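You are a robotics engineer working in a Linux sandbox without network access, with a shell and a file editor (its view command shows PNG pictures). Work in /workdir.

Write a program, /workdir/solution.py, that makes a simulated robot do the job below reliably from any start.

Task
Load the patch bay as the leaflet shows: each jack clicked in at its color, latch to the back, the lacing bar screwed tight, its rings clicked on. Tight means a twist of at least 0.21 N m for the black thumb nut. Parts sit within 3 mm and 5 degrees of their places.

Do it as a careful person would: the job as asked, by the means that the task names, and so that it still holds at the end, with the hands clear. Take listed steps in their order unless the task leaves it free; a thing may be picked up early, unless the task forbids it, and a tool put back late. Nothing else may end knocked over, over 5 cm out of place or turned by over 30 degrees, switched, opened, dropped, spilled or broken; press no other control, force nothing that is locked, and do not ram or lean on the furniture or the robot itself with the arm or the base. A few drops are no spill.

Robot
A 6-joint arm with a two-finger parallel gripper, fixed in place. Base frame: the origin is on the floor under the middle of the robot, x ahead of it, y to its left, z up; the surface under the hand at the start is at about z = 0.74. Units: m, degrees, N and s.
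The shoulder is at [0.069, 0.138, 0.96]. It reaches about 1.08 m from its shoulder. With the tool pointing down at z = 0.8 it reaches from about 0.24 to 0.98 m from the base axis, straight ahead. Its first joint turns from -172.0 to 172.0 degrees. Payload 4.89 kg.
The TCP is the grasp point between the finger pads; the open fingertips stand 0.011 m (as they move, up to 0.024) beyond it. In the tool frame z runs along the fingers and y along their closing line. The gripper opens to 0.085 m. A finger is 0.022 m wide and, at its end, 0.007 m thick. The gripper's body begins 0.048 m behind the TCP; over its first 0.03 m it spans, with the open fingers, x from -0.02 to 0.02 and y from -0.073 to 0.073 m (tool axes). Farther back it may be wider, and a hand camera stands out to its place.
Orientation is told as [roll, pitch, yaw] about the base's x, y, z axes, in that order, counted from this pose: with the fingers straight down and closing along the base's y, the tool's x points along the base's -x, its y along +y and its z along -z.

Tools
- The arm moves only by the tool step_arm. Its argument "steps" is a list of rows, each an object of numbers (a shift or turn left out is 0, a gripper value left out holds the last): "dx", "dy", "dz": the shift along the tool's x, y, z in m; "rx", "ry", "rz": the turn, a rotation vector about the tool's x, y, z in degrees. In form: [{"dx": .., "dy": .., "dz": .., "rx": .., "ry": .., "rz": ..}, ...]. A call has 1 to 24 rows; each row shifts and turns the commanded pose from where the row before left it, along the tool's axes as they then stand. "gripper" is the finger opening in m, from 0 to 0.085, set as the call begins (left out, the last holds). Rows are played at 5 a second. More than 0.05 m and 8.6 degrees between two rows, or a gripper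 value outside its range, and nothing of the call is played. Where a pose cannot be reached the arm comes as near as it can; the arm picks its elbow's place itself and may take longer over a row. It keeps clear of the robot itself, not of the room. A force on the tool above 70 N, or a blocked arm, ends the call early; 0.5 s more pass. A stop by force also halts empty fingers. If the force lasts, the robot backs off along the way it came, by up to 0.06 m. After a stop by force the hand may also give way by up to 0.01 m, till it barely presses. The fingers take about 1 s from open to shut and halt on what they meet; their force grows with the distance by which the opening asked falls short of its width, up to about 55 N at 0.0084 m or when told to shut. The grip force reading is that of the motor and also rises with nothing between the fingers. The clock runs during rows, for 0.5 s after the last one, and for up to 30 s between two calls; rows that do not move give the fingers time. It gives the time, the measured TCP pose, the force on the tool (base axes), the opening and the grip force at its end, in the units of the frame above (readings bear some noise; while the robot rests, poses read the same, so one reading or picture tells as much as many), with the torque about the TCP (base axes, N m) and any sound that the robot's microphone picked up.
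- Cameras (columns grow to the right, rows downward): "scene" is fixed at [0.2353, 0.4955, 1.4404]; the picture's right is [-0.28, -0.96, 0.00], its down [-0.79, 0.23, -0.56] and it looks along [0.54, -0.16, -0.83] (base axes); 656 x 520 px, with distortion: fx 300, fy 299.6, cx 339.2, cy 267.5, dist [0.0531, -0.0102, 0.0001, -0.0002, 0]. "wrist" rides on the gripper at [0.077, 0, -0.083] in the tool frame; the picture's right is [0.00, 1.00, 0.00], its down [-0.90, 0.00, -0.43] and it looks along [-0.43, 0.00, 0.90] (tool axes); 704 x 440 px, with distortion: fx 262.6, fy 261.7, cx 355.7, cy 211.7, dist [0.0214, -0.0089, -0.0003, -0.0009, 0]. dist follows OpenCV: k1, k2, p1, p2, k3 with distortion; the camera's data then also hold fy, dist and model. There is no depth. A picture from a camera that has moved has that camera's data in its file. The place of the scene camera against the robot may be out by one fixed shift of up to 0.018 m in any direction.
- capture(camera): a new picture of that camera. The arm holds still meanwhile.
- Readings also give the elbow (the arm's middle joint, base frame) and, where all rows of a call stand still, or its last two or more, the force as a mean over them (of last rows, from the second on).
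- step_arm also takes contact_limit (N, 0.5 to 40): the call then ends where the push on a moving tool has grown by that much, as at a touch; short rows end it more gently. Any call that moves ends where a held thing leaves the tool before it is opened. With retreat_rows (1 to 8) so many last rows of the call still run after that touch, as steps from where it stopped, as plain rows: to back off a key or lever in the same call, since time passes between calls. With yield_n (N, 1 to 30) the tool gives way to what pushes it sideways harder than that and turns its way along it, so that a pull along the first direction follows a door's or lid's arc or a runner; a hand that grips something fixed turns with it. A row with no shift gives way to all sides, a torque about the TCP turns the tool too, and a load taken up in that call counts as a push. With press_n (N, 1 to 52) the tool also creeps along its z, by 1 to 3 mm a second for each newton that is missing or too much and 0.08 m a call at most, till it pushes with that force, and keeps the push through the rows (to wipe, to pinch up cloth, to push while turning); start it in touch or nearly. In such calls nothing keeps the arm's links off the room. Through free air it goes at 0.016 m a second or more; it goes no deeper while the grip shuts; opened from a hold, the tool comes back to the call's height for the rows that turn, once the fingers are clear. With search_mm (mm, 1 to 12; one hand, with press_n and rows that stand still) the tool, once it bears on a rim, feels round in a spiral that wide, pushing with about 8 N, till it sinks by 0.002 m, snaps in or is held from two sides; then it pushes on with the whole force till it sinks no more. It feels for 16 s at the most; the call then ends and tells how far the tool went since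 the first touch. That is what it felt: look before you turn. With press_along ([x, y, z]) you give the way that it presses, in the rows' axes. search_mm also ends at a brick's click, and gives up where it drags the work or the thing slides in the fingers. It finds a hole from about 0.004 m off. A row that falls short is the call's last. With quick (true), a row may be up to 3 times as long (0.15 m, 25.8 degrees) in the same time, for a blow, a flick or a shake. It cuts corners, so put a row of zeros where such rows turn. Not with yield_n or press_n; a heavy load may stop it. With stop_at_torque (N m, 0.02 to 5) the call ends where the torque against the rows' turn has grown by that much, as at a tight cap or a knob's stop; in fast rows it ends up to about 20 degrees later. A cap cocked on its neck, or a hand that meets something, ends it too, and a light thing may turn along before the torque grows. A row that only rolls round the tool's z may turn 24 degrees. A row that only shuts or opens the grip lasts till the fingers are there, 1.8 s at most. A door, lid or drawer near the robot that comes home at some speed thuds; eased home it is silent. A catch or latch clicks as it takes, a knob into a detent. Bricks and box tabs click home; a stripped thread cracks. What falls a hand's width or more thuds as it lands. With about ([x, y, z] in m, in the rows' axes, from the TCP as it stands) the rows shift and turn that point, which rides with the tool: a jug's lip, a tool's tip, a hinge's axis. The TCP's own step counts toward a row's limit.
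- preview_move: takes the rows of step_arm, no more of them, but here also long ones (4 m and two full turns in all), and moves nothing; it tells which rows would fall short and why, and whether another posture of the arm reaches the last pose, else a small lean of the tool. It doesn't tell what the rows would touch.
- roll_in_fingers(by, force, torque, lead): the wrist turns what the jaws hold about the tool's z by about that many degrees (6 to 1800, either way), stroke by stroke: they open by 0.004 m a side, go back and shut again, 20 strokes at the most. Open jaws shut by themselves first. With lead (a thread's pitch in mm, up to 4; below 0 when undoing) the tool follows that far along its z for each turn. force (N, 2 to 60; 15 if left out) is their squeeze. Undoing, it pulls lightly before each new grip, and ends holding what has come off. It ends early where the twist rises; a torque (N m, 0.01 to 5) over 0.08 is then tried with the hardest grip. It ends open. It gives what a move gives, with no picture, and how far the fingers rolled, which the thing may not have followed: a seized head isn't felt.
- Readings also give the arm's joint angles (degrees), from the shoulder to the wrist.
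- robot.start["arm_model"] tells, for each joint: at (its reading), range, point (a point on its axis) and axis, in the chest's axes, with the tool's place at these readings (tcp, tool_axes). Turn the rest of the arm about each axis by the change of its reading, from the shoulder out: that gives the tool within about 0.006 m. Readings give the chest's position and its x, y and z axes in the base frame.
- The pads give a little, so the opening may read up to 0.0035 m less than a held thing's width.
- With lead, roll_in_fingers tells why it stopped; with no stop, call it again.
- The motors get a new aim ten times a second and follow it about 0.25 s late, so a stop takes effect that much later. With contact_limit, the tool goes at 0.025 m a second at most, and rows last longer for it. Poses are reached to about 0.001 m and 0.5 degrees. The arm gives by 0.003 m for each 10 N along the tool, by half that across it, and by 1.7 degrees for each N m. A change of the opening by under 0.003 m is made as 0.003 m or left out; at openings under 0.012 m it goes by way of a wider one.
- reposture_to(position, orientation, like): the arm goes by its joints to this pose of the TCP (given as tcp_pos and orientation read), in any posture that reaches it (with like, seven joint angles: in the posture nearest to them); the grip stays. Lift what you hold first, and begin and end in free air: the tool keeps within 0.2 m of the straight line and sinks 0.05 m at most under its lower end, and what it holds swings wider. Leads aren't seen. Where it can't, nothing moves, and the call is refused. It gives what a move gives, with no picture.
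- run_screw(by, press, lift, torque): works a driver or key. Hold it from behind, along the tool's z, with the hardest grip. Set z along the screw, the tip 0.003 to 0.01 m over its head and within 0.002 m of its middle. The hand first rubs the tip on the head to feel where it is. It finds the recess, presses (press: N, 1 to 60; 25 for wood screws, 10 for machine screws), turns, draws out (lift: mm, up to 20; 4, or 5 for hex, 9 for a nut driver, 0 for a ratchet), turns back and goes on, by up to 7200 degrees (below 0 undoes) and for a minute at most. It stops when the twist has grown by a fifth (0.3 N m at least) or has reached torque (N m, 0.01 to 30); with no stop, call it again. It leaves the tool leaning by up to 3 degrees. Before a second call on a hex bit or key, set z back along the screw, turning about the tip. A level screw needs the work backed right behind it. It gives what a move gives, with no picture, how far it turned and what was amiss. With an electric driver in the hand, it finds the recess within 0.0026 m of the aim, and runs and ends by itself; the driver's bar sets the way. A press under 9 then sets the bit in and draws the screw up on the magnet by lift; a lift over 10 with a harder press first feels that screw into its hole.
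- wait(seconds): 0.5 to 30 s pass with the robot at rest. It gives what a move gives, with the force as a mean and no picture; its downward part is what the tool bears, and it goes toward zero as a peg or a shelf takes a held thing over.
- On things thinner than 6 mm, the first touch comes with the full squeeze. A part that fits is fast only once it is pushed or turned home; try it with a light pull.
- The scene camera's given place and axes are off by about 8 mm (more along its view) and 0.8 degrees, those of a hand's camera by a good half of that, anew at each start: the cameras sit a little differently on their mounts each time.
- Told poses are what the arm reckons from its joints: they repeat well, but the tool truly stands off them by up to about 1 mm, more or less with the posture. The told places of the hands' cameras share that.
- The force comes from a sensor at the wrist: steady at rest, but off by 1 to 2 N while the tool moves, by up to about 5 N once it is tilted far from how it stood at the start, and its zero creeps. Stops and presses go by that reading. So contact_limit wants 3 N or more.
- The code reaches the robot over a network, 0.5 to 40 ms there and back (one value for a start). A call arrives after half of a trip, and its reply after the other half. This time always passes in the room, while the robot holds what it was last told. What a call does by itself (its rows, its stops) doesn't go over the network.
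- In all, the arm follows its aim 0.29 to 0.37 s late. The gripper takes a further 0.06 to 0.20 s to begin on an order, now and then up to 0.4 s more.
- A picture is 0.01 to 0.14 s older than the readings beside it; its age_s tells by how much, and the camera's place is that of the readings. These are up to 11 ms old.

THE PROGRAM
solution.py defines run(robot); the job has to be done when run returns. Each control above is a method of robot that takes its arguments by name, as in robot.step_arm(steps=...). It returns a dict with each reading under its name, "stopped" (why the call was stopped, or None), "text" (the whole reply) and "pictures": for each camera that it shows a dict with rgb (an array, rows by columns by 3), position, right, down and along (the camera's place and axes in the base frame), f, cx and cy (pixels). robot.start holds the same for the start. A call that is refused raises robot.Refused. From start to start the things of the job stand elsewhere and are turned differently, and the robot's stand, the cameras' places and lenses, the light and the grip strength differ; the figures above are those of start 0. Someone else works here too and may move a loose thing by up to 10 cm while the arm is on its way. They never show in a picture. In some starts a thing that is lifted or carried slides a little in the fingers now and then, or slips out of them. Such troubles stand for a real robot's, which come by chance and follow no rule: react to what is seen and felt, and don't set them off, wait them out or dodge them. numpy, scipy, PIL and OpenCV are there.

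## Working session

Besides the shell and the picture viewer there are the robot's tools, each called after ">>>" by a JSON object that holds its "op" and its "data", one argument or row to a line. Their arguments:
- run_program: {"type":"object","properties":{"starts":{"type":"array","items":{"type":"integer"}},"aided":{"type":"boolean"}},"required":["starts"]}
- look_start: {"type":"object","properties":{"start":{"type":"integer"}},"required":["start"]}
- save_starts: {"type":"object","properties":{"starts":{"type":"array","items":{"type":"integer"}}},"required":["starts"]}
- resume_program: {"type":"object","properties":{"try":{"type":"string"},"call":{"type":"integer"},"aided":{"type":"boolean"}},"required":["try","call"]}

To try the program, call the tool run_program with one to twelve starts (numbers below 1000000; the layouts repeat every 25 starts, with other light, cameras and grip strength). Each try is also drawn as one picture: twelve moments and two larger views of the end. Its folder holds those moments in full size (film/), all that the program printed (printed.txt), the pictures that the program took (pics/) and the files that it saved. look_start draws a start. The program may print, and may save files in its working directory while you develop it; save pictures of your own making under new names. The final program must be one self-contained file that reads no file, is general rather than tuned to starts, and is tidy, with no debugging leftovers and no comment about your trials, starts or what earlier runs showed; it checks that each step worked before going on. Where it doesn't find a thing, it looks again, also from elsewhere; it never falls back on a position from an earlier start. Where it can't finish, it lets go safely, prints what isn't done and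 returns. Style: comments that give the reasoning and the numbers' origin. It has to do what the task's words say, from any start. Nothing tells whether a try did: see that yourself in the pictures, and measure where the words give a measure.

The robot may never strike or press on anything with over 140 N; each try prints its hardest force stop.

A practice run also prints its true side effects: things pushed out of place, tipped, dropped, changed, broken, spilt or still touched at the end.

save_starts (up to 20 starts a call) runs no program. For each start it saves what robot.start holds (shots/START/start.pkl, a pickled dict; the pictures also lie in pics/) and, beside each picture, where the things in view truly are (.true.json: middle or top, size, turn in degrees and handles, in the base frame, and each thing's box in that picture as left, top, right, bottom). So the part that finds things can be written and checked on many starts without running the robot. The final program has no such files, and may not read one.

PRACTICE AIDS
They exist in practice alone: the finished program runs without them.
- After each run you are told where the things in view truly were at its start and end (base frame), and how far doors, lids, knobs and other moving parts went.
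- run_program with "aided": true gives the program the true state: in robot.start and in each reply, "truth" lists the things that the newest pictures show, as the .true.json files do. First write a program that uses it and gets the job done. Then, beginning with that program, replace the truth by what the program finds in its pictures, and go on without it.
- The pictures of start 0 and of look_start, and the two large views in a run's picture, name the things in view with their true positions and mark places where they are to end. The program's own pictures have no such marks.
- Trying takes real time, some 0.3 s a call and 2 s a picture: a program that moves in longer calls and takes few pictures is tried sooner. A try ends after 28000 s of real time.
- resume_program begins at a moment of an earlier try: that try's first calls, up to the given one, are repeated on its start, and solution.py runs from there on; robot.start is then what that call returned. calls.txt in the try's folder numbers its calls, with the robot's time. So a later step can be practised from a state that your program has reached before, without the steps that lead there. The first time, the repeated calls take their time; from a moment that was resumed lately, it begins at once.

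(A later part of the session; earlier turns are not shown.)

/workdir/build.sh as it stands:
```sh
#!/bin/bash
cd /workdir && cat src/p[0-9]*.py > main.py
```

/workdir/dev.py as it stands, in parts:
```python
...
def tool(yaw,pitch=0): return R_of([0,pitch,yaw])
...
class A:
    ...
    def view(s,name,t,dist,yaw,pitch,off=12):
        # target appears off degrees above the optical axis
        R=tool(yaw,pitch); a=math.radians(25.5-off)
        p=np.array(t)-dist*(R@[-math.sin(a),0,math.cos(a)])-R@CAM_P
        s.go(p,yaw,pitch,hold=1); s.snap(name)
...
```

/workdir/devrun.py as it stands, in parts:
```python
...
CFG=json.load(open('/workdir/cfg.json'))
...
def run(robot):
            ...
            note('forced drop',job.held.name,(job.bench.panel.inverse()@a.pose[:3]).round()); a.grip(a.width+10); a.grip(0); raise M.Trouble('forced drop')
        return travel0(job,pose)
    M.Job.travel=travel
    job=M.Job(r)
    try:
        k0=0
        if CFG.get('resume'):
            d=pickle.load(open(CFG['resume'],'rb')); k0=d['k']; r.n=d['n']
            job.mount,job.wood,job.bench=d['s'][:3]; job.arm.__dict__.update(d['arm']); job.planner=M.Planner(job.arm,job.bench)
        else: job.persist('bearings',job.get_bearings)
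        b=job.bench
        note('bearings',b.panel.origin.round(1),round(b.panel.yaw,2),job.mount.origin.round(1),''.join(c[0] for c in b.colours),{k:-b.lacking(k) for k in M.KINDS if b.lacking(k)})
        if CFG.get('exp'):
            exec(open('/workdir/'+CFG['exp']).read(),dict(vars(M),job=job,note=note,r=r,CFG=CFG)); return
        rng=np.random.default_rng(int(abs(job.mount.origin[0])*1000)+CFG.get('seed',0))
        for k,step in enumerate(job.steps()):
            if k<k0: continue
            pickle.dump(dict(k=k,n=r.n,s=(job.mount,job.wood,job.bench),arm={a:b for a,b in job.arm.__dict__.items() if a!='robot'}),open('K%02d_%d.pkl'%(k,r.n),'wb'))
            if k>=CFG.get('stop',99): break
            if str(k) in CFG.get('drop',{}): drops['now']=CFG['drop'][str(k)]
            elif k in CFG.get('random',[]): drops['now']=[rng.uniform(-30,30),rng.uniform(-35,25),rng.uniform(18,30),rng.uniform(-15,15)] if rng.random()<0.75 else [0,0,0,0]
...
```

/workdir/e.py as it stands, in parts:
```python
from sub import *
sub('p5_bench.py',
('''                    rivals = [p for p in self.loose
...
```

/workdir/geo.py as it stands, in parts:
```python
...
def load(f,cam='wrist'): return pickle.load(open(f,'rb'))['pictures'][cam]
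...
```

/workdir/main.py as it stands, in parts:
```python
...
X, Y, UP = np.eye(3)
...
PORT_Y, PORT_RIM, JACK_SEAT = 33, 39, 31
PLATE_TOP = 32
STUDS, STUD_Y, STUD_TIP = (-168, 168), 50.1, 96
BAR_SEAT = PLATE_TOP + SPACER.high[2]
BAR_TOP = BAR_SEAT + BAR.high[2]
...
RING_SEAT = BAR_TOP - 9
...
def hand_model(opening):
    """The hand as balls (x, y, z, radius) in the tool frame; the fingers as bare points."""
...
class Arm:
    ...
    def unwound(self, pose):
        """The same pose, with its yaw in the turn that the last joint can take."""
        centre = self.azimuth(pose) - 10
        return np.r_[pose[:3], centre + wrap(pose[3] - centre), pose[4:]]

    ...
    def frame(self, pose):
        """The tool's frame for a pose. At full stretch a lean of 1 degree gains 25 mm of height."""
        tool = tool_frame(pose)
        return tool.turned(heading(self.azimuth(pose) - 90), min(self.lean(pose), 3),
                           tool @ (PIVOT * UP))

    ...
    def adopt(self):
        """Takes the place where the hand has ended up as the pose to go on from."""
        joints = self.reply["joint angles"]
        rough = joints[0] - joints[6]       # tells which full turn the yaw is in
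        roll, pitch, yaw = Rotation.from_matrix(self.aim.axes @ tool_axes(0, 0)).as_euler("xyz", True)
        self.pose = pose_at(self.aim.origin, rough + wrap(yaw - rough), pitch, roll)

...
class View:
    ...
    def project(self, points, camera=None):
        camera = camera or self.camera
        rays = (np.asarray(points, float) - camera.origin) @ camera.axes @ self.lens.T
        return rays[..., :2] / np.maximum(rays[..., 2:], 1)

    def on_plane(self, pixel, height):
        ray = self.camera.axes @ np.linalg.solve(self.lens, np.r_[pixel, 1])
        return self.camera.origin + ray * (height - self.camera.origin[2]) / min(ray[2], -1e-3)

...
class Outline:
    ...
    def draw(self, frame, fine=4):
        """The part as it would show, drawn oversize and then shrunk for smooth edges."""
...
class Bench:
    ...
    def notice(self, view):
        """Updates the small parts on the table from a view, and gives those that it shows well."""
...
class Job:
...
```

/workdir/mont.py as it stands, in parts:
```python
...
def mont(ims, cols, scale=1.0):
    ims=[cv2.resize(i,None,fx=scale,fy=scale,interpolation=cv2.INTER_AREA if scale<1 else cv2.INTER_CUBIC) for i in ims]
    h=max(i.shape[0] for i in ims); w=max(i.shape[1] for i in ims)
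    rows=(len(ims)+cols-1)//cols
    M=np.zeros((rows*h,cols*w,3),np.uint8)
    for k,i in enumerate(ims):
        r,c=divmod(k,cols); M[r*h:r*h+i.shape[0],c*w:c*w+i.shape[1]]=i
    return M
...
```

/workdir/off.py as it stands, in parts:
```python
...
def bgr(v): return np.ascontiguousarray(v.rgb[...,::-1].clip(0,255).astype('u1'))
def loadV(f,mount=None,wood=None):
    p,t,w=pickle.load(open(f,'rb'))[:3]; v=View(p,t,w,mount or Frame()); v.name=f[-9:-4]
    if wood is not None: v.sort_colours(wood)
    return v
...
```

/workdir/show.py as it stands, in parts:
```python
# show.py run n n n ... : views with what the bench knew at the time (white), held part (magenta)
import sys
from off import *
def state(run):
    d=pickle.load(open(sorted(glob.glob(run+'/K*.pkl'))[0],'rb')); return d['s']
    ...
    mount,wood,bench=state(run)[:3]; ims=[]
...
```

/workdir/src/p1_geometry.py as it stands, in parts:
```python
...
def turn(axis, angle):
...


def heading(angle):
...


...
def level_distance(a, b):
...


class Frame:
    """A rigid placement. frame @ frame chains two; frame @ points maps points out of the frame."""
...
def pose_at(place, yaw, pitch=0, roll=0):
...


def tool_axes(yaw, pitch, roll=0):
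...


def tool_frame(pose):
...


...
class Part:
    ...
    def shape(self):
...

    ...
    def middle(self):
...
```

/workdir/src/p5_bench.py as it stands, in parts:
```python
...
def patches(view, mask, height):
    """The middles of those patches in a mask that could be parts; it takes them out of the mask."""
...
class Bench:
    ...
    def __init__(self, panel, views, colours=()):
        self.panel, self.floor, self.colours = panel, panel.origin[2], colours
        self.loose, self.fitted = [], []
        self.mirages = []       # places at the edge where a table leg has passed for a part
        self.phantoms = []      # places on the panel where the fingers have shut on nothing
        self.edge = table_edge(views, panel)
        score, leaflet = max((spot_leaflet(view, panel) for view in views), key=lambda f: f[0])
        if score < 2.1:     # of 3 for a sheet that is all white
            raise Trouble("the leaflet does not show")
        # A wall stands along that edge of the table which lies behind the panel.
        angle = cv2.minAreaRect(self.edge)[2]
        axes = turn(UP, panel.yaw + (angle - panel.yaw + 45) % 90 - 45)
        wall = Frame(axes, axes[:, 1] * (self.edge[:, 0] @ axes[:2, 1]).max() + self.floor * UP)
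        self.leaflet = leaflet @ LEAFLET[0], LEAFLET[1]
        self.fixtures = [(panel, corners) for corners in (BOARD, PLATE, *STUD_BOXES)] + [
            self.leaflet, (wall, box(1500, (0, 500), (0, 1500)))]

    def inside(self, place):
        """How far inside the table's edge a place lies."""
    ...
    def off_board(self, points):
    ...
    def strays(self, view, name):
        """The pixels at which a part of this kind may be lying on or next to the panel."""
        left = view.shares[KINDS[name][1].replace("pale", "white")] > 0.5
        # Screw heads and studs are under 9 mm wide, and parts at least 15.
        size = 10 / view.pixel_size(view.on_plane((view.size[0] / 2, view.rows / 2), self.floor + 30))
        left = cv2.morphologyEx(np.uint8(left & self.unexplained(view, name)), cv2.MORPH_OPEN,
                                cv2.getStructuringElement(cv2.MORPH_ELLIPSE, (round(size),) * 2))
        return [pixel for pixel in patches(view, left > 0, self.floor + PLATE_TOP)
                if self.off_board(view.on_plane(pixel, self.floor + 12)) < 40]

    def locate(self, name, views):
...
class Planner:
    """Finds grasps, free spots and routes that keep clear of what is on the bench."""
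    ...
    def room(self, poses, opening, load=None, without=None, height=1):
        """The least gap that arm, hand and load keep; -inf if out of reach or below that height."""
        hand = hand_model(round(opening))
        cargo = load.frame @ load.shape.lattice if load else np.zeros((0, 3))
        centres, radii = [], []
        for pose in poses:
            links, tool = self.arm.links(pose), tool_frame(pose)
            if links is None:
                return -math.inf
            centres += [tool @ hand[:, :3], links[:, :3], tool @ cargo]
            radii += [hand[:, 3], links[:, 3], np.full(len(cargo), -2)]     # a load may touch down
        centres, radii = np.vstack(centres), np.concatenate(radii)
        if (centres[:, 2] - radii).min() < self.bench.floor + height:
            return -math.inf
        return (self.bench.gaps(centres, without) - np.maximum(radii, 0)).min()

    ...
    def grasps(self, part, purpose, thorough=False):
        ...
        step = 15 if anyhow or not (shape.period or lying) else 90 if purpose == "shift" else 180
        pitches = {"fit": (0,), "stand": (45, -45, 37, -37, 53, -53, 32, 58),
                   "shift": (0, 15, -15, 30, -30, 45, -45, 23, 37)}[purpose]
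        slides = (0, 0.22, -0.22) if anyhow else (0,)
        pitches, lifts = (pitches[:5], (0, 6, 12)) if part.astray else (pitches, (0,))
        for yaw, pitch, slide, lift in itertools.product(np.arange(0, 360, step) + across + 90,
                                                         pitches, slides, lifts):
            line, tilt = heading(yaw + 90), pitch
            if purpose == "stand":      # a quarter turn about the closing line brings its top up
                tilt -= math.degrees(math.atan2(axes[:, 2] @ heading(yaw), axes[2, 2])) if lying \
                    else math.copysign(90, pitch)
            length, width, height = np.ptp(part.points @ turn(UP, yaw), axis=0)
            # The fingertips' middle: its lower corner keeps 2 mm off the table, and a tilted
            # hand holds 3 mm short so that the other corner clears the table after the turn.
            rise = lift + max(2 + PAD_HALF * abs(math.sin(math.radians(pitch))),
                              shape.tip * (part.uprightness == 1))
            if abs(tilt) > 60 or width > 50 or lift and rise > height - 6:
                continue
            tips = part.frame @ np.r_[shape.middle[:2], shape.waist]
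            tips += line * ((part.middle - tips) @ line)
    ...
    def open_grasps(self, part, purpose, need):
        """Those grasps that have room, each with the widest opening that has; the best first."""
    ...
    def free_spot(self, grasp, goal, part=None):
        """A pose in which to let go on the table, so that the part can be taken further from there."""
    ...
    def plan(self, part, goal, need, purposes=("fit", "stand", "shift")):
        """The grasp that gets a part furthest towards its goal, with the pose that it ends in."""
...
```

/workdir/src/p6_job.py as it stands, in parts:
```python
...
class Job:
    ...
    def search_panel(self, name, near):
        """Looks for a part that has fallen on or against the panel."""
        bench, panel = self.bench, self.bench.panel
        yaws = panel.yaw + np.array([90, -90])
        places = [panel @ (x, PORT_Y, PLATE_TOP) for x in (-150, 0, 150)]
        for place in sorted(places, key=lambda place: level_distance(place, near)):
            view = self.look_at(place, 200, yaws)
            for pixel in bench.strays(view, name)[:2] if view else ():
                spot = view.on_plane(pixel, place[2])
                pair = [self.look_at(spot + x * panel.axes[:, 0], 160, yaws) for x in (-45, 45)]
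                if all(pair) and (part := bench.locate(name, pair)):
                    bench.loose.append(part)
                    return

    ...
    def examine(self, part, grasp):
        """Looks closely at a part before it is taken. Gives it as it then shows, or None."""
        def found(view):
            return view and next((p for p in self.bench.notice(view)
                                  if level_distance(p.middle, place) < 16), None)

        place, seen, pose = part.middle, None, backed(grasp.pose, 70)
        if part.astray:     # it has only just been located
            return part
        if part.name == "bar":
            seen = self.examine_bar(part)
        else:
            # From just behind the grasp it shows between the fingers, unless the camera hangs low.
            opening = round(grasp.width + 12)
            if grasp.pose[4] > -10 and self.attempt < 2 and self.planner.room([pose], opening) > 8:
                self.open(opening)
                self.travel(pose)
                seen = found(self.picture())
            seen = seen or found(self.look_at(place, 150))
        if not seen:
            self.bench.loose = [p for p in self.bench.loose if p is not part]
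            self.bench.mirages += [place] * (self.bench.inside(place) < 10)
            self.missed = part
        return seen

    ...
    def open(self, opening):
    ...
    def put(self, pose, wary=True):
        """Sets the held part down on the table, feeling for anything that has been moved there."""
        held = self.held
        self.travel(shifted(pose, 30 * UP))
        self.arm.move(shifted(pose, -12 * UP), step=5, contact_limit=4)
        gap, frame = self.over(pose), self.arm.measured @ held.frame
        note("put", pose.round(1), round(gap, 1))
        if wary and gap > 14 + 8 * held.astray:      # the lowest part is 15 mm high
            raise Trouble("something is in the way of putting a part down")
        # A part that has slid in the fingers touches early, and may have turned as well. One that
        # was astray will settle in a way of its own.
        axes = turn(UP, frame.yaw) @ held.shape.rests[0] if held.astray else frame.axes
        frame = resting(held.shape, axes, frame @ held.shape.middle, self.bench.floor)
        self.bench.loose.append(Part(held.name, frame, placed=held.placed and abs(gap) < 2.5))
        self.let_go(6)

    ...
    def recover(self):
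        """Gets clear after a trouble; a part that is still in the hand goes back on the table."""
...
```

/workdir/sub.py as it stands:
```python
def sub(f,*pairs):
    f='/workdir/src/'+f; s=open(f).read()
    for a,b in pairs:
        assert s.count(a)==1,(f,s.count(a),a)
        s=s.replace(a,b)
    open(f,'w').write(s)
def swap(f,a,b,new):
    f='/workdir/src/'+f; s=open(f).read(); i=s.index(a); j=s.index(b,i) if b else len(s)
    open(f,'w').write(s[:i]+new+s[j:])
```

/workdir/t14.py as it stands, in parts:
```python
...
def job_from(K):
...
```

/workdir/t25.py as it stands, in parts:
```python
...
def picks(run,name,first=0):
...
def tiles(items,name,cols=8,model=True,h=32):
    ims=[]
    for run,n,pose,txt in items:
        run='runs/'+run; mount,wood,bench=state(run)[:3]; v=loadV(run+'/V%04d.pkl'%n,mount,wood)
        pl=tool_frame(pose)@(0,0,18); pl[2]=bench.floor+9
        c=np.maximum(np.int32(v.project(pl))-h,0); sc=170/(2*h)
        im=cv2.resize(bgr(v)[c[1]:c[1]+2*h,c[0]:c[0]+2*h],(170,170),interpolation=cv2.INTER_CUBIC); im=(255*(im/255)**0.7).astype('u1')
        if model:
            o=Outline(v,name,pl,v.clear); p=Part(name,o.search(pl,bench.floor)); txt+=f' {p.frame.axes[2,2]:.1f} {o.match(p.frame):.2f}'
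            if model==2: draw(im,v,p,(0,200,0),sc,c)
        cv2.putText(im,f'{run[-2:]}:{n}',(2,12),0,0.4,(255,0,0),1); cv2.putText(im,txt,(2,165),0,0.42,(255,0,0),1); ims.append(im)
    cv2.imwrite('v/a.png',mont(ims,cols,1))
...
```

View /workdir/v/a.png

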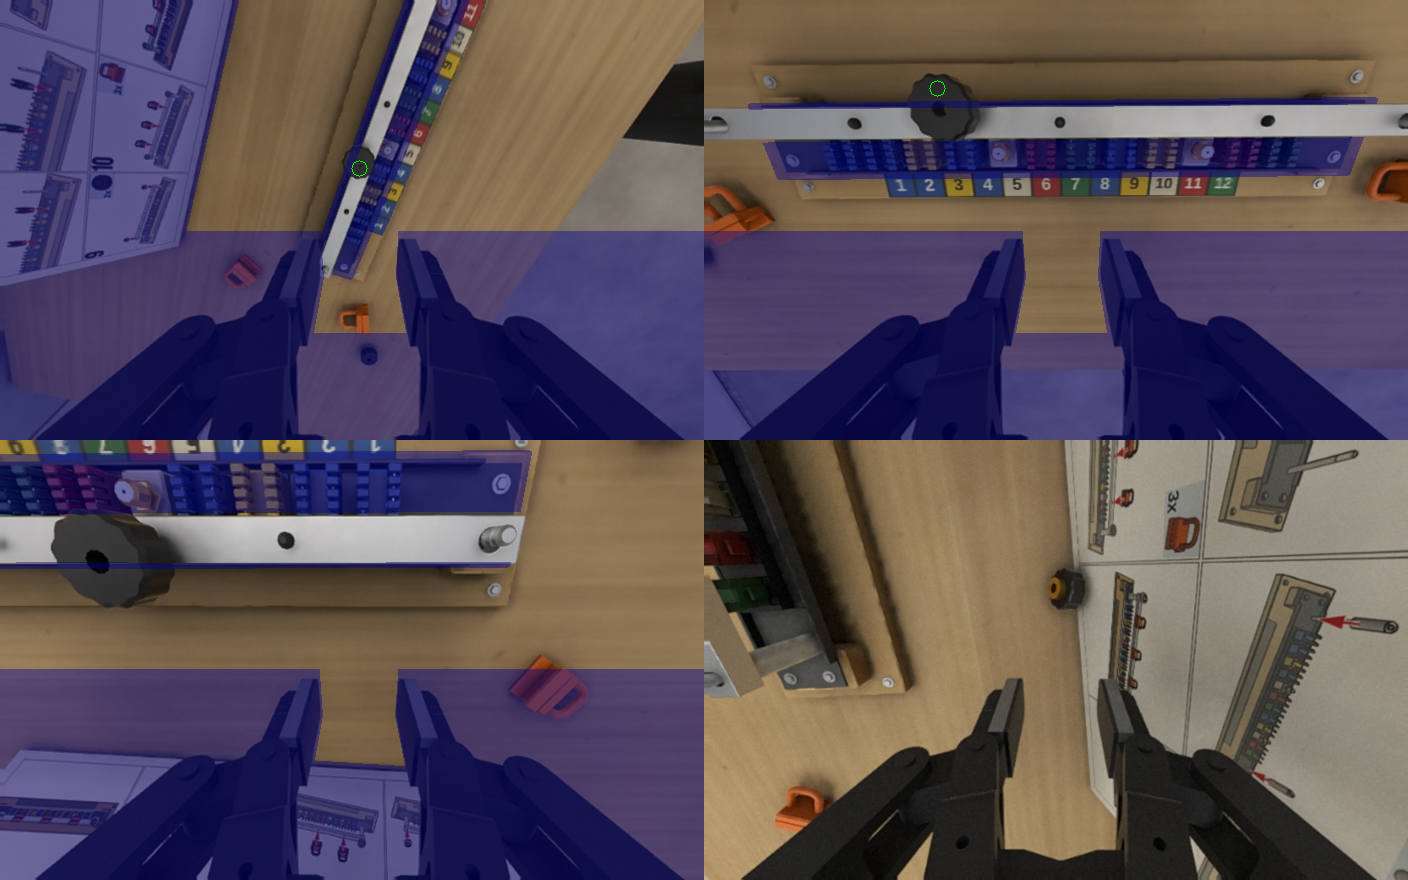

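```bash
cd /workdir && python - <<'E'
from sub import *
sub('p5_bench.py',
("        self.mirages = []       # places at the edge where a table leg has passed for a part\n","        self.mirages = []       # where a table leg, or a thing on the panel, has passed for a part\n"),
('''        return [pixel for pixel in patches(view, left > 0, self.floor + PLATE_TOP)
                if self.off_board(view.on_plane(pixel, self.floor + 12)) < 40]''',
'''        return [pixel for pixel in patches(view, left > 0, self.floor + PLATE_TOP)
                if self.off_board([view.on_plane(pixel, self.floor + z) - z * UP
                                   for z in (12, PLATE_TOP, BAR_TOP)]) < 40]'''))
sub('p6_job.py',
("            self.bench.mirages += [place] * (self.bench.inside(place) < 10)\n","            if self.bench.inside(place) < 10 or self.bench.off_board(place) < 40:\n                self.bench.mirages.append(place)\n"),
("        places = [panel @ (x, PORT_Y, PLATE_TOP) for x in (-150, 0, 150)]\n","        height = BAR_SEAT if any(part.name == \"bar\" for part in bench.fitted) else PLATE_TOP\n        places = [panel @ (x, PORT_Y, height) for x in (-150, 0, 150)]\n"))
E
./build.sh; python - <<'E'
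s=open('/workdir/devrun.py').read()
s=s.replace("job.planner=M.Planner(job.arm,job.bench)\n","job.planner=M.Planner(job.arm,job.bench)\n            if CFG.get('lost'):\n                a=job.arm; a.reply=robot.start; a.aim=a.measured; a.opening=round(a.width); a.adopt(); r.n=CFG['lost'][1]\n                job.bench.loose=pickle.load(open(CFG['lost'][2],'rb'))[4]; job.held=M.Part(CFG['lost'][0],M.Frame(np.diag([-1,1,-1]),(0,0,28))); job.recover()\n")
open('/workdir/devrun.py','w').write(s)
E
grep -n "forced drop" -A6 runs/031_start34/log.txt | tail -9 | cut -c1-150; ls runs/031_start34/K15*; head -3 runs/031_start34/calls.txt; sed -n 518,526p runs/031_start34/calls.txt | cut -c1-150; nproc; free -g
```

```text
577-   #521 step_arm 1 {'gripper': 0.037599999999999995} t=1110.4 [0.2604, 0.6853, 0.8758] [-0.2, 0.0, 154.7] F=[0.0, -1.3, -1.7] w=0.0376  
578-   #522 step_arm 1 {'gripper': 0.0} t=1111.9 [0.2604, 0.6853, 0.8758] [-0.2, 0.0, 154.7] F=[0.3, -1.3, -1.6] w=0.0  
579:[522] !! nut 1 of 2: forced drop; trying again
580-   #523 step_arm 1 {'gripper': 0.0} t=1112.8 [0.2604, 0.6853, 0.8758] [-0.2, 0.0, 154.7] F=[0.3, -1.4, -1.5] w=0.0  
581-   #524 step_arm 4 {'contact_limit': 15} t=1115.5 [0.2602, 0.685, 0.92] [-0.2, 0.0, 154.7] F=[-0.2, -0.8, -1.5] w=0.0  
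582-   #525 step_arm 1 {'gripper': 0.035} t=1116.9 [0.2602, 0.685, 0.92] [-0.2, 0.0, 154.7] F=[-0.2, -0.5, -1.7] w=0.0348  
583-   #526 step_arm 4 {} t=1118.4 [0.2405, 0.6959, 0.9789] [0.4, 4.9, 155.2] F=[-0.3, -0.6, -1.8] w=0.0348  
584-   #528 step_arm 12 {} t=1121.8 [0.2513, 0.604, 0.8818] [0.2, 5.0, -135.2] F=[-0.2, 0.1, -1.1] w=0.0348  
585-   #530 step_arm 24 {} t=1127.6 [0.2503, 0.7801, 0.8603] [-0.2, 5.0, 45.1] F=[-0.2, -1.9, -1.2] w=0.0348  
runs/031_start34/K15_511.pkl
1 3.1 s step_arm
2 3.1 s capture
3 6.4 s step_arm
518 1100.2 s step_arm
519 1106.0 s step_arm
520 1109.1 s step_arm
521 1110.4 s step_arm
522 1111.9 s step_arm
523 1112.8 s step_arm
524 1115.5 s step_arm
525 1116.9 s step_arm
526 1118.4 s step_arm
2
               total        used        free      shared  buff/cache   available
Mem:               3           0           3           0           0           3
Swap:              0           0           0
```

```bash
cd /workdir && echo '{"resume":"/workdir/runs/031_start34/K15_511.pkl","lost":["nut",522,"/workdir/runs/031_start34/V0527.pkl"],"stop":16}' > cfg.json; grep -n "forced drop \|step 1[567]" runs/031_start38/log.txt runs/031_start33/log.txt | tail -22 | cut -c1-100; ls runs/031_start38/K1[56]* runs/031_start38/V07[56]*
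```

```text
runs/031_start38/log.txt:127:[132] forced drop blue [-31. -40. 100.]
runs/031_start38/log.txt:262:[291] forced drop yellow [69.  2. 96.]
runs/031_start38/log.txt:373:[386] forced drop red [ 67. -24. 100.]
runs/031_start38/log.txt:494:[491] forced drop green [136.   9.  94.]
runs/031_start38/log.txt:584:[567] == step 15 nut t 1129.7 real 831
runs/031_start38/log.txt:593:[575] forced drop nut [-122.  -35.  122.]
runs/031_start38/log.txt:661:[636] forced drop nut [-140.  -15.  132.]
runs/031_start38/log.txt:743:[705] == step 16 nut t 1448.8 real 1044
runs/031_start38/log.txt:751:[712] forced drop nut [206.  18. 117.]
runs/031_start38/log.txt:796:[759] forced drop nut [173.   0. 139.]
runs/031_start33/log.txt:138:[143] forced drop blue [-56. -71. 100.]
runs/031_start33/log.txt:220:[214] forced drop yellow [70. 11. 94.]
runs/031_start33/log.txt:338:[322] forced drop red [-4. 19. 93.]
runs/031_start33/log.txt:472:[439] forced drop green [141.  10.  94.]
runs/031_start33/log.txt:549:[504] == step 15 nut t 1081.1 real 750
runs/031_start33/log.txt:558:[512] forced drop nut [-121.  -14.  139.]
runs/031_start33/log.txt:596:[546] forced drop nut [-144.   18.  139.]
runs/031_start33/log.txt:687:[633] == step 16 nut t 1367.0 real 952
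runs/031_start33/log.txt:706:[650] forced drop nut [ 73. -32. 120.]
runs/031_start33/log.txt:723:[665] forced drop nut [137. -50. 107.]
runs/031_start33/log.txt:796:[726] == step 17 ring t 1588.3 real 1106
runs/031_start33/log.txt:817:[745] forced drop ring [-30. -59. 133.]
runs/031_start38/K15_567.pkl
runs/031_start38/K16_705.pkl
runs/031_start38/V0753.pkl
runs/031_start38/V0767.pkl
runs/031_start38/V0769.pkl
```

>>> {"op": "resume_program", "data": {
  "try": "031_start34",
  "call": 522
}}

```text
start 34: the program crashed; ended at 1112 s after 0 calls; force stops 0; side effects: none; picture: runs/032_start34/film.png
truly, at the start (base frame, m): lacing bar middle [0.363, 0.702, 0.748], turned -39.0 degrees; bar spacer middle [0.009, 0.855, 0.761], turned -29.0 degrees; bar spacer middle [0.393, 0.377, 0.761], turned -71.0 degrees; blue network jack middle [0.289, 0.413, 0.748], turned 137.0 degrees; blue network jack middle [0.112, 0.676, 0.748], turned 121.0 degrees; yellow network jack middle [-0.014, 0.613, 0.748], turned 109.0 degrees; blue network jack middle [0.165, 0.524, 0.748], turned -104.0 degrees; cream coax coupler middle [0.537, 0.348, 0.748], turned 34.0 degrees; red network jack middle [0.14, 0.459, 0.748], turned -147.0 degrees; green network jack middle [0.246, 0.556, 0.748], turned -29.0 degrees; blue network jack middle [0.022, 0.668, 0.748], turned 152.0 degrees; yellow network jack middle [0.052, 0.618, 0.757], turned -48.0 degrees; cream coax coupler middle [0.08, 0.566, 0.748], turned -68.0 degrees; red network jack middle [0.37, 0.312, 0.748], turned 34.0 degrees; green network jack middle [0.288, 0.492, 0.748], turned -10.0 degrees; black thumb nut middle [-0.042, 0.807, 0.749], turned -145.0 degrees
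truly, at the end (base frame, m): lacing bar middle [0.291, 0.646, 0.822], turned -45.0 degrees; bar spacer middle [0.173, 0.764, 0.793], turned -55.0 degrees; blue network jack middle [0.306, 0.609, 0.788], turned -45.0 degrees; blue network jack middle [0.204, 0.71, 0.788], turned -46.0 degrees; yellow network jack middle [0.323, 0.592, 0.788], turned -46.0 degrees; blue network jack middle [0.187, 0.727, 0.788], turned -45.0 degrees; cream coax coupler middle [0.34, 0.575, 0.79], turned -45.0 degrees; green network jack middle [0.289, 0.626, 0.788], turned -45.0 degrees; blue network jack middle [0.238, 0.677, 0.788], turned -45.0 degrees; yellow network jack middle [0.221, 0.694, 0.788], turned -45.0 degrees; cream coax coupler middle [0.255, 0.66, 0.79], turned -45.0 degrees; red network jack middle [0.272, 0.643, 0.788], turned -45.0 degrees; black thumb nut middle [-0.042, 0.807, 0.749], turned -145.0 degrees; black thumb nut middle [0.26, 0.685, 0.835], turned -107.0 degrees; cable ring middle [0.174, 0.906, 0.752], turned -166.0 degrees; cable ring middle [0.449, 0.417, 0.752], turned -134.0 degrees
Traceback (most recent call last):
  File "/workdir/devrun.py", line 48, in run
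    job=M.Job(r)
  File "/workdir/main.py", line 1324, in __init__
    self.robot, self.arm = robot, Arm(robot)
                                  ~~~^^^^^^^
  File "/workdir/main.py", line 305, in __init__
    self.camera = self.aim.inverse() @ (1000 * np.array(self.reply["pictures"]["wrist"]["position"]))
                                                        ~~~~~~~~~~~~~~~~~~~~~~^^^^^^^^^
KeyError: 'wrist'
```

```bash
cd /workdir && python - <<'E'
s=open('/workdir/devrun.py').read()
s=s.replace("    job=M.Job(r)\n","    if CFG.get('resume'): r.start=pickle.load(open('/workdir/shots/0/start.pkl','rb'))\n    job=M.Job(r)\n")
open('/workdir/devrun.py','w').write(s)
E
```

```text
(no output)
```

>>> {"op": "resume_program", "data": {
  "try": "031_start34",
  "call": 522
}}

```text
start 34: the program ran to its end; ended at 1312 s after 82 calls; force stops 0; side effects: none; picture: runs/033_start34/film.png
truly, at the start (base frame, m): lacing bar middle [0.363, 0.702, 0.748], turned -39.0 degrees; bar spacer middle [0.009, 0.855, 0.761], turned -29.0 degrees; bar spacer middle [0.393, 0.377, 0.761], turned -71.0 degrees; blue network jack middle [0.289, 0.413, 0.748], turned 137.0 degrees; blue network jack middle [0.112, 0.676, 0.748], turned 121.0 degrees; yellow network jack middle [-0.014, 0.613, 0.748], turned 109.0 degrees; blue network jack middle [0.165, 0.524, 0.748], turned -104.0 degrees; cream coax coupler middle [0.537, 0.348, 0.748], turned 34.0 degrees; red network jack middle [0.14, 0.459, 0.748], turned -147.0 degrees; green network jack middle [0.246, 0.556, 0.748], turned -29.0 degrees; blue network jack middle [0.022, 0.668, 0.748], turned 152.0 degrees; yellow network jack middle [0.052, 0.618, 0.757], turned -48.0 degrees; cream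 coax coupler middle [0.08, 0.566, 0.748], turned -68.0 degrees; red network jack middle [0.37, 0.312, 0.748], turned 34.0 degrees; green network jack middle [0.288, 0.492, 0.748], turned -10.0 degrees; black thumb nut middle [-0.042, 0.807, 0.749], turned -145.0 degrees
truly, at the end (base frame, m): lacing bar middle [0.292, 0.646, 0.822], turned -45.0 degrees; bar spacer middle [0.409, 0.526, 0.793], turned -14.0 degrees; bar spacer middle [0.173, 0.764, 0.793], turned -55.0 degrees; blue network jack middle [0.306, 0.609, 0.788], turned -45.0 degrees; blue network jack middle [0.204, 0.71, 0.788], turned -46.0 degrees; yellow network jack middle [0.323, 0.592, 0.788], turned -46.0 degrees; blue network jack middle [0.187, 0.727, 0.788], turned -45.0 degrees; cream coax coupler middle [0.34, 0.575, 0.79], turned -45.0 degrees; red network jack middle [0.357, 0.558, 0.788], turned -45.0 degrees; green network jack middle [0.289, 0.626, 0.788], turned -45.0 degrees; blue network jack middle [0.238, 0.677, 0.788], turned -45.0 degrees; yellow network jack middle [0.221, 0.694, 0.788], turned -45.0 degrees; cream coax coupler middle [0.255, 0.66, 0.79], turned -45.0 degrees; red network jack middle [0.272, 0.643, 0.788], turned -45.0 degrees; green network jack middle [0.374, 0.541, 0.788], turned -45.0 degrees; black thumb nut middle [-0.042, 0.807, 0.749], turned -145.0 degrees
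done 604 146 178 MB
```

```bash
cd /workdir && grep -v "^   #" runs/033_start34/log.txt | cut -c1-150 | head -30; echo '{"resume":"/workdir/runs/031_start38/K16_705.pkl","lost":["nut",761,"/workdir/runs/031_start38/V0767.pkl"],"stop":17}' > cfg.json; grep -A4 "^.759" runs/031_start38/log.txt | cut -c1-100
```

```text
[525] bearings [256.9 609.2 740.8] -45.1 [ 0.2  3.  11.2] bbybcrgbycrg {'nut': -1}
[525] == step 15 nut t 1117.0 real 2
[542] locate [267. 691. 840.] [0.81, 0.78] [-51.4  56.3  93.6] [0.1  0.01 1.  ]
[542] sought nut 0
[546] pick nut shift [260.4 685.4 852.8  45.1   0.    0. ] 38 width 26.8 [-0.5  0.  -0.3]
[549] put [313.7 778.8 768.7  32.    0.    0. ] -2.1
[556] pick nut fit [314.7 779.9 768.8  30.    0.    0. ] 38 width 26.8 [-0.4  0.  -0.3]
[560] touch 9.3 [-168.5   50.   122. ]
[562] caught 6.2
[569] stroke False 5.3 5.4 [-2.7, 1.2, 0.9] [0.11, 0.09, 0.01]
[574] stroke False 4.4 4.4 [-3.5, 0.8, 0.7] [0.1, -0.07, 0.02]
[579] stroke False 3.6 2.9 [-6.0, 4.2, -0.1] [0.01, -0.26, 0.02]
[584] stroke False 2.8 2.5 [-3.9, 0.8, -1.3] [0.16, -0.15, 0.02]
[589] stroke False 1.9 1.7 [-2.4, 1.2, 0.8] [0.07, -0.01, 0.02]
[594] stroke False 1.1 0.6 [-3.4, 4.3, 0.3] [0.14, -0.21, 0.03]
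[599] stroke True 1.0 1.5 [-1.2, -2.1, 0.2] [0.45, 0.0, -0.27]
[602] tighten the twist at the wrist rose to the torque asked for 8.0 38.800000000000004
[759] forced drop nut [173.   0. 139.]
   #760 step_arm 1 {'gripper': 0.0358} t=1547.8 [0.4504, 0.4878, 0.8793] [-0.1, -0.1, -168.7] F=[-0.
   #761 step_arm 1 {'gripper': 0.0} t=1549.2 [0.4504, 0.4878, 0.8793] [-0.1, -0.1, -168.7] F=[-0.2, 
[761] !! nut 2 of 2: forced drop; trying again
   #762 step_arm 1 {'gripper': 0.0} t=1550.1 [0.4504, 0.4878, 0.8793] [-0.1, -0.1, -168.7] F=[-0.2, 
```

>>> {"op": "resume_program", "data": {
  "try": "031_start38",
  "call": 761
}}

```text
start 38: the program ran to its end; ended at 1815 s after 113 calls; force stops 0; side effects: none; picture: runs/034_start38/film.png
truly, at the start (base frame, m): lacing bar middle [0.407, 0.723, 0.748], turned -39.0 degrees; bar spacer middle [0.229, 0.916, 0.761], turned 109.0 degrees; bar spacer middle [0.629, 0.435, 0.761], turned 19.0 degrees; blue network jack middle [0.226, 0.474, 0.748], turned -47.0 degrees; blue network jack middle [0.11, 0.586, 0.748], turned -159.0 degrees; yellow network jack middle [0.125, 0.67, 0.748], turned 137.0 degrees; blue network jack middle [0.293, 0.541, 0.748], turned 93.0 degrees; cream coax coupler middle [0.567, 0.424, 0.748], turned 49.0 degrees; red network jack middle [0.441, 0.385, 0.748], turned 14.0 degrees; green network jack middle [0.344, 0.496, 0.748], turned 124.0 degrees; blue network jack middle [0.026, 0.77, 0.748], turned -170.0 degrees; yellow network jack middle [0.113, 0.741, 0.748], turned 29.0 degrees; cream coax coupler middle [0.008, 0.662, 0.748], turned 28.0 degrees; red network jack middle [0.528, 0.303, 0.748], turned 8.0 degrees; green network jack middle [0.406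, 0.42, 0.748], turned -126.0 degrees; black thumb nut middle [0.193, 0.643, 0.749], turned 66.0 degrees
truly, at the end (base frame, m): lacing bar middle [0.362, 0.645, 0.822], turned -45.0 degrees; bar spacer middle [0.481, 0.526, 0.793], turned 98.0 degrees; bar spacer middle [0.244, 0.764, 0.793], turned 6.0 degrees; blue network jack middle [0.309, 0.676, 0.788], turned -45.0 degrees; blue network jack middle [0.275, 0.71, 0.788], turned -45.0 degrees; yellow network jack middle [0.292, 0.693, 0.788], turned -45.0 degrees; blue network jack middle [0.258, 0.727, 0.788], turned -45.0 degrees; cream coax coupler middle [0.326, 0.66, 0.79], turned -45.0 degrees; red network jack middle [0.343, 0.643, 0.788], turned -45.0 degrees; green network jack middle [0.36, 0.626, 0.788], turned -46.0 degrees; blue network jack middle [0.377, 0.609, 0.788], turned -45.0 degrees; yellow network jack middle [0.394, 0.592, 0.788], turned -45.0 degrees; cream coax coupler middle [0.411, 0.575, 0.79], turned -45.0 degrees; red network jack middle [0.428, 0.558, 0.788], turned -45.0 degrees; green network jack middle [0.445, 0.541, 0.788], turned -45.0 degrees; black thumb nut middle [0.243, 0.764, 0.835], turned -64.0 degrees
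done 874 203 146 MB
```

```bash
cd /workdir && grep -v "^   #" runs/034_start38/log.txt | cut -c1-150 | head -30; echo '{"resume":"/workdir/runs/031_start33/K17_726.pkl","lost":["ring",747,"/workdir/runs/031_start33/V0752.pkl"]}' > cfg.json; grep -A4 "^.745" runs/031_start33/log.txt | cut -c1-100
```

```text
[764] bearings [327.2 610.1 739.9] -44.95 [3.8 0.9 7.3] bbybcrgbycrg {'spacer': 2, 'nut': -1}
[764] == step 16 nut t 1554.1 real 3
[766] sought nut 0
[772] pick nut stand [428.1 432.4 765.9  42.2 -45.    0. ] 38 width 25.8 [0.4 0.  0.4]
[774] put [424.5 407.6 767.1 -20.6  45.    0. ] 4.4
[781] pick nut shift [415.2 411.5 764.9 -15.    0.    0. ] 38 width 25.8 [-0.2 -0.  -0.2]
[783] put [369.8 454.5 764.9 -14.3   0.    0. ] 0.0
[790] pick nut shift [369.9 455.1 764.9 -14.3   0.    0. ] 38 width 25.8 [ 0.1 -0.   0. ]
[792] put [412.3 412.1 764.9 -20.6   0.    0. ] 0.2
[799] pick nut stand [398.  412.9 765.9  -1.  -45.    0. ] 38 width 28.1 [ 0.1 -0.  -0.6]
[801] put [396.6 426.  772.7  11.5   2.    0. ] 4.5
[808] pick nut stand [406.7 423.8 765.9   0.   45.    0. ] 38 width 25.8 [ 0.2 -0.  -0.2]
[810] put [382.  431.7 772.1 -18.5 -45.    0. ] 1.3
[817] pick nut stand [416.5 423.6 765.9 -17.8  45.    0. ] 38 width 25.8 [-0.3 -0.  -0.2]
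[819] put [400.1 416.7 767.1 -20.6 -44.9   0. ] -0.6
[826] pick nut fit [413.1 412.7 767.9 -15.    0.    0. ] 38 width 25.8 [-0.1  0.  -0.4]
[830] touch 9.9 [168.   50.2 122.5]
[832] caught 6.1
[839] stroke False 5.3 5.9 [-2.4, 1.0, 2.6] [-0.15, -0.05, 0.03]
[844] stroke False 4.4 3.6 [-2.8, 1.1, 2.4] [-0.16, -0.03, 0.02]
[849] stroke False 3.6 3.6 [-3.0, 0.6, 2.4] [-0.1, -0.05, 0.02]
[854] stroke False 2.8 2.7 [-3.0, 1.1, 2.8] [-0.13, -0.08, 0.01]
[859] stroke False 1.9 1.3 [-0.6, 0.9, 2.7] [-0.11, -0.07, 0.01]
[864] stroke False 1.1 1.2 [-0.3, 0.2, 2.6] [-0.12, -0.01, 0.03]
[869] stroke True 0.9 1.5 [-1.9, -0.7, 2.0] [-0.11, -0.18, -0.12]
[872] tighten the twist at the wrist rose to the torque asked for 18.0 39.9
[745] forced drop ring [-30. -59. 133.]
   #746 step_arm 1 {'gripper': 0.0337} t=1631.0 [0.653, 0.3783, 0.8728] [-0.2, 0.0, -90.3] F=[1.0, 0
   #747 step_arm 1 {'gripper': 0.0} t=1632.5 [0.6529, 0.3783, 0.8728] [-0.2, 0.0, -90.3] F=[1.2, -0.
[747] !! ring 1 of 3: forced drop; trying again
   #748 step_arm 1 {'gripper': 0.0} t=1633.5 [0.653, 0.3783, 0.8728] [-0.2, 0.0, -90.3] F=[1.2, -0.4
```

>>> {"op": "resume_program", "data": {
  "try": "031_start33",
  "call": 747
}}

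```text
start 33: the program ran to its end; ended at 1884 s after 79 calls; force stops 0; side effects: none; picture: runs/035_start33/film.png
truly, at the start (base frame, m): lacing bar middle [0.875, 0.319, 0.748], turned -88.0 degrees; bar spacer middle [0.9, 0.63, 0.761], turned -165.0 degrees; bar spacer middle [0.641, 0.366, 0.761], turned 76.0 degrees; blue network jack middle [0.598, 0.375, 0.748], turned -71.0 degrees; blue network jack middle [0.535, 0.572, 0.748], turned -31.0 degrees; yellow network jack middle [0.536, 0.47, 0.748], turned 15.0 degrees; blue network jack middle [0.65, 0.432, 0.748], turned 155.0 degrees; cream coax coupler middle [0.509, 0.345, 0.748], turned -14.0 degrees; red network jack middle [0.527, 0.233, 0.748], turned -164.0 degrees; green network jack middle [0.595, 0.291, 0.748], turned 128.0 degrees; blue network jack middle [0.55, 0.765, 0.748], turned 13.0 degrees; yellow network jack middle [0.635, 0.51, 0.748], turned -92.0 degrees; cream coax coupler middle [0.595, 0.187, 0.748], turned -12.0 degrees; red network jack middle [0.652, 0.077, 0.748], turned 36.0 degrees; green network jack middle [0.661, 0.299, 0.748], turned -114.0 degrees; black thumb nut middle [0.858, 0.645, 0.749], turned -92.0 degrees
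truly, at the end (base frame, m): lacing bar middle [0.763, 0.35, 0.822], turned -90.0 degrees; bar spacer middle [0.763, 0.182, 0.793], turned -172.0 degrees; bar spacer middle [0.762, 0.518, 0.793], turned 39.0 degrees; blue network jack middle [0.747, 0.41, 0.788], turned -91.0 degrees; blue network jack middle [0.747, 0.482, 0.788], turned -90.0 degrees; yellow network jack middle [0.747, 0.29, 0.788], turned -90.0 degrees; blue network jack middle [0.747, 0.458, 0.788], turned -90.0 degrees; cream coax coupler middle [0.747, 0.266, 0.79], turned -90.0 degrees; red network jack middle [0.747, 0.242, 0.788], turned -91.0 degrees; green network jack middle [0.747, 0.218, 0.788], turned -90.0 degrees; blue network jack middle [0.747, 0.314, 0.788], turned -90.0 degrees; yellow network jack middle [0.747, 0.434, 0.788], turned -90.0 degrees; cream coax coupler middle [0.747, 0.386, 0.79], turned -90.0 degrees; red network jack middle [0.747, 0.362, 0.788], turned -90.0 degrees; green network jack middle [0.747, 0.338, 0.788], turned -90.0 degrees; black thumb nut middle [0.762, 0.182, 0.835], turned -165.0 degrees
[810] ring 3 of 3: there is no room to take the part; trying again
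[813] ring 3 of 3: there is no room to take the part; trying again
[815] ring 3 of 3: there is no room to take the part; trying again
[818] ring 3 of 3: there is no room to take the part; trying again
[820] ring 3 of 3: there is no room to take the part; trying again
[822] ring 3 of 3: there is no room to take the part; trying again
[824] ring 3 of 3: there is no room to take the part; trying again
[826] ring 3 of 3: there is no room to take the part; trying again
ne 1800, in install
    self.persist(title, method, name, goal, entry)
    ~~~~~~~~~~~~^^^^^^^^^^^^^^^^^^^^^^^^^^^^^^^^^^
  File "/workdir/main.py", line 1781, in persist
    raise Missing("it failed eight times")
main.Missing: it failed eight times
```

```bash
cd /workdir && grep -v "^   #" runs/035_start33/log.txt | cut -c1-150 | head -30; echo '{}' > cfg.json
```

```text
[750] bearings [712.4 348.5 740.3] -90.11 [ 1.5  1.9 -4.4] bbybcrgbycrg {'ring': -1}
[750] == step 17 ring t 1637.7 real 4
[752] sought ring 0
[758] pick ring shift [709.2 609.5 763.4 -53.4   0.    0. ] 56 width 43.7 [ 0.6 -0.  -0.2]
[760] put [632.9 568.6 763.4  34.8   0.    0. ] 0.0
[768] pick ring stand [629.2 573.8 765.8 124.3  45.    0. ] 46 width 34.0 [-0.1  0.  -0.2]
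[770] put [627.1 556.4 768.6  64.8 -44.9   0. ] 0.0
[778] pick ring fit [633.7 567.7 773.4 153.9   0.    0. ] 36 width 23.7 [-0.3 -0.  -0. ]
[781] touch 2.7 [-99.2  49.9 111.7]
[782] search False 2.7 [-98.6  50.2 111.7]
[783] press 38 True 1.3
[786] == step 18 ring t 1720.6 real 93
[792] pick ring stand [571.4 719.8 765.8 160.6  45.    0. ] 46 width 34.0 [-0.4  0.   0.1]
[794] put [565.9 644.7 768.6 162.8 -45.    0. ] -0.2
[802] pick ring fit [552.4 647.8 773.4  73.1   0.    0. ] 36 width 23.7 [-0.1 -0.   0.2]
[805] touch 2.2 [  0.3  50.6 111.5]
[806] search False 2.1 [  0.4  49.6 111.4]
[807] press 38 True 1.0
[810] == step 19 ring t 1778.1 real 157
[810] !! ring 3 of 3: there is no room to take the part; trying again
[813] sought ring 0
[813] !! ring 3 of 3: there is no room to take the part; trying again
[815] sought ring 0
[815] !! ring 3 of 3: there is no room to take the part; trying again
[818] sought ring 0
[818] !! ring 3 of 3: there is no room to take the part; trying again
[820] sought ring 0
[820] !! ring 3 of 3: there is no room to take the part; trying again
[822] sought ring 0
[822] !! ring 3 of 3: there is no room to take the part; trying again
```

```bash
cd /workdir && cp runs/031_start38/K00* runs/034_start38/ && python - <<'E'
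from t25 import *
it=picks('034_start38','nut')
run='runs/034_start38'; mount,wood,bench=state(run)[:3]; ims=[]
for r,n,pose,txt in it:
    f=run+'/V%04d.pkl'%n; v=loadV(f,mount,wood); d=pickle.load(open(f,'rb')); bench.loose=d[4]; bench.fitted=d[6]
    seen=[p for p in bench.notice(v) if p.name=='nut']; p=seen[0]; h=30
    c=np.maximum(np.int32(v.project(p.middle))-h,0); sc=190/(2*h)
    im=cv2.resize(bgr(v)[c[1]:c[1]+2*h,c[0]:c[0]+2*h],(190,190),interpolation=cv2.INTER_CUBIC); im=(255*(im/255)**0.7).astype('u1')
    i2=im.copy(); draw(i2,v,p,(0,200,0),sc,c); cv2.putText(i2,f'{n} {txt} {p.frame.axes[2,2]:.2f}',(2,12),0,0.4,(255,0,0),1)
    ims.append(np.vstack([im,i2])); print(n,txt,p.frame.axes[:,2].round(2),round(p.coarseness,2),round(v.tool.axes[2,2],2),[(q.name,q.middle.round()) for q in bench.loose if level_distance(q.middle,p.middle)<90 and q is not p])
cv2.imwrite('v/a.png',mont(ims,7,1)); print('ok')
E
```

```text
769 stand 25.8 [-0.74 -0.67  0.  ] 0.75 -1.0 []
778 shift 25.8 [ 0. -0. -1.] 0.75 -1.0 []
787 shift 25.8 [ 0. -0. -1.] 0.74 -1.0 []
796 stand 28.1 [-0.73  0.01  0.68] 0.77 -0.71 []
805 stand 25.8 [ 0. -0. -1.] 0.71 -1.0 []
814 stand 25.8 [ 0.95 -0.3   0.  ] 0.75 -0.71 []
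823 fit 25.8 [0. 0. 1.] 0.75 -1.0 []
ok
```

View /workdir/v/a.png

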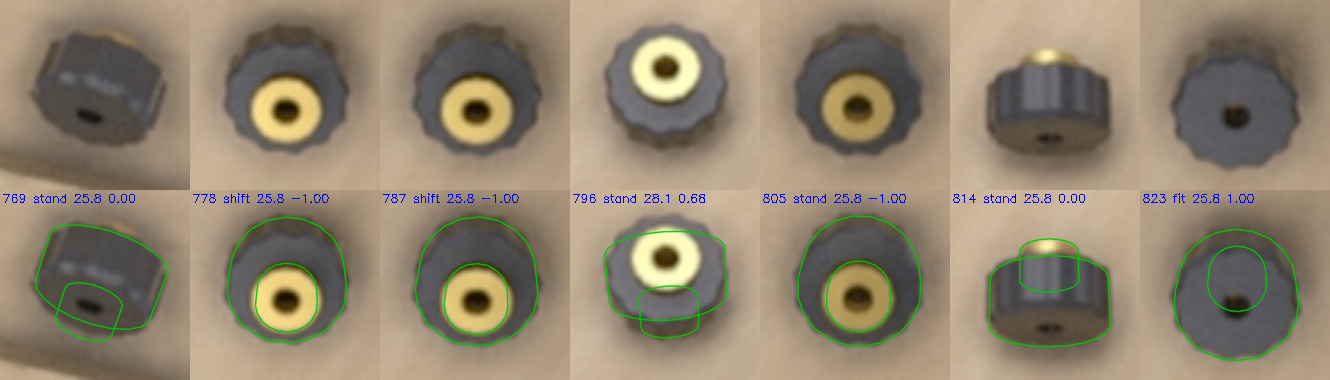

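```bash
cd /workdir && python - <<'E'
from sub import *
sub('p5_bench.py',
('''            if purpose == "stand":      # a quarter turn about the closing line brings its top up
                tilt -= math.degrees(math.atan2(axes[:, 2] @ heading(yaw), axes[2, 2])) if lying \\
                    else math.copysign(90, pitch)
''','''            if purpose == "stand":      # a turn about the closing line; there is room for a quarter
                droop = math.degrees(math.atan2(axes[:, 2] @ heading(yaw), axes[2, 2]))
                tilt -= np.clip(droop, -90, 90) if lying else math.copysign(90, pitch)
'''))
sub('p6_job.py',
('''        # A part that has slid in the fingers touches early, and may have turned as well. One that
        # was astray will settle in a way of its own.
        axes = turn(UP, frame.yaw) @ held.shape.rests[0] if held.astray else frame.axes
''','''        # One that is nearly upright falls on its foot; one that was astray settles as it will.
        axes = turn(UP, frame.yaw) @ held.shape.rests[0] if held.astray else \\
            turn(UP, frame.yaw) if frame.axes[2, 2] > 0.9 else frame.axes
'''),
('''        self.bench.loose.append(Part(held.name, frame, placed=held.placed and abs(gap) < 2.5))
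''','''        # A part that has slid in the fingers touches early, and may have turned as well.
        self.bench.loose.append(Part(held.name, frame, placed=held.placed and abs(gap) < 2.5))
'''))
E
./build.sh; cat > t28.py <<'E'
from t14 import *
import time
def at(run,K,n):
    arm,b,pl,mount,wood=job_from(glob.glob(f'runs/{K}*')[0])
    f=f'runs/{run}/V%04d.pkl'%n; v=loadV(f,mount,wood); d=pickle.load(open(f,'rb')); b.loose=d[4]; b.fitted=d[6]
    arm.aim=d[1]; r,p,y=Rotation.from_matrix(d[1].axes@tool_axes(0,0)).as_euler('xyz',True); arm.pose=arm.unwound(pose_at(d[1].origin,y,p,r))
    return arm,b,pl,v,b.notice(v)
if __name__=='__main__':
    arm,b,pl,v,seen=at('034_start38','031_start38/K16',778)
    print([(p.name,p.middle.round(),round(p.coarseness,1)) for p in b.loose])
    p=[q for q in seen if q.name=='nut'][0]; goal=b.panel@Frame(origin=(168,STUD_Y,BAR_TOP))
    for g in pl.open_grasps(p,'stand',3)[:6]: print(g.pose.round(),g.tilt,round(g.drawback,1),pl.free_spot(g,goal,p))
    arm,b,pl,v,seen=at('035_start33','031_start33/K17',813)
    p=[q for q in seen if q.name=='ring'][0]; goal=b.panel@Frame(origin=(100,STUD_Y,RING_SEAT))
    g=pl.plan(p,goal,3); print(g.purpose,g.pose.round(),g.end.round())
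E
python t28.py
```

```text
[('ring', array([178., 848., 752.]), np.float64(1.3)), ('spacer', array([697.,  61., 747.]), inf), ('spacer', array([745., 100., 747.]), inf), ('ring', array([137., 811., 752.]), np.float64(1.3)), ('ring', array([759., 495., 752.]), np.float64(0.9)), ('nut', array([415., 411., 749.]), np.float64(0.7))]
[434. 407. 766. -15.  45.   0.] -45.0 -11.9 None
[432. 402. 766. -30.  45.   0.] -45.0 -11.8 None
[429. 398. 766. -45.  45.   0.] -45.0 -11.6 None
[425. 395. 766. -60.  45.   0.] -45.0 -11.3 None
[420. 393. 766. -75.  45.   0.] -45.0 -11.1 None
[434. 411. 766.   0.  45.   0.] -45.0 -11.0 [409.52082419 395.83952201 772.12556435   7.32978558 -45.
   0.        ]Traceback (most recent call last):
  File "/workdir/t28.py", line 15, in <module>
    g=pl.plan(p,goal,3); print(g.purpose,g.pose.round(),g.end.round())
                               ^^^^^^^^^
AttributeError: 'NoneType' object has no attribute 'purpose'
```

```bash
cd /workdir && python - <<'E'
from sub import *
swap('p5_bench.py','''        hand = hand_model(round(opening))
        cargo''','''        centres, radii = np.vstack(centres)''','''        hand, centres, radii = hand_model(round(opening)), [], []
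        for pose in poses:
            links, tool = self.arm.links(pose), tool_frame(pose)
            if links is None:
                return -math.inf
            centres += [tool @ hand[:, :3], links[:, :3]]
            radii += [hand[:, 3], links[:, 3]]
            if load:        # it may touch down, and its box may reach lower than it does itself
                cargo = tool @ load.frame @ load.shape.lattice
                cargo[:, 2] = np.maximum(cargo[:, 2], (tool @ load.points)[:, 2].min())
                centres.append(cargo)
                radii.append(np.full(len(cargo), -2))
''')
E
./build.sh; python t28.py | tail -8
```

```text
   0.        ]
[425. 395. 766. -60.  45.   0.] -45.0 -11.3 [416.08120198 411.56477434 772.06290965 -52.67021442 -45.
   0.        ]
[420. 393. 766. -75.  45.   0.] -45.0 -11.1 [416.08509449 411.55967019 772.10988993 -52.67021442 -45.
   0.        ]
[434. 411. 766.   0.  45.   0.] -45.0 -11.0 [409.52082419 395.83952201 772.12556435   7.32978558 -45.
   0.        ]
shift [663. 401. 765.   5.   0.   0.] [628. 359. 765. -69.   0.   0.]
```

```bash
cd /workdir && echo '{}' > cfg.json; du -sh runs; df -h /workdir | tail -1
```

```text
5.7G	runs
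/dev/vda        252G  7.2G   74G   9% /
```

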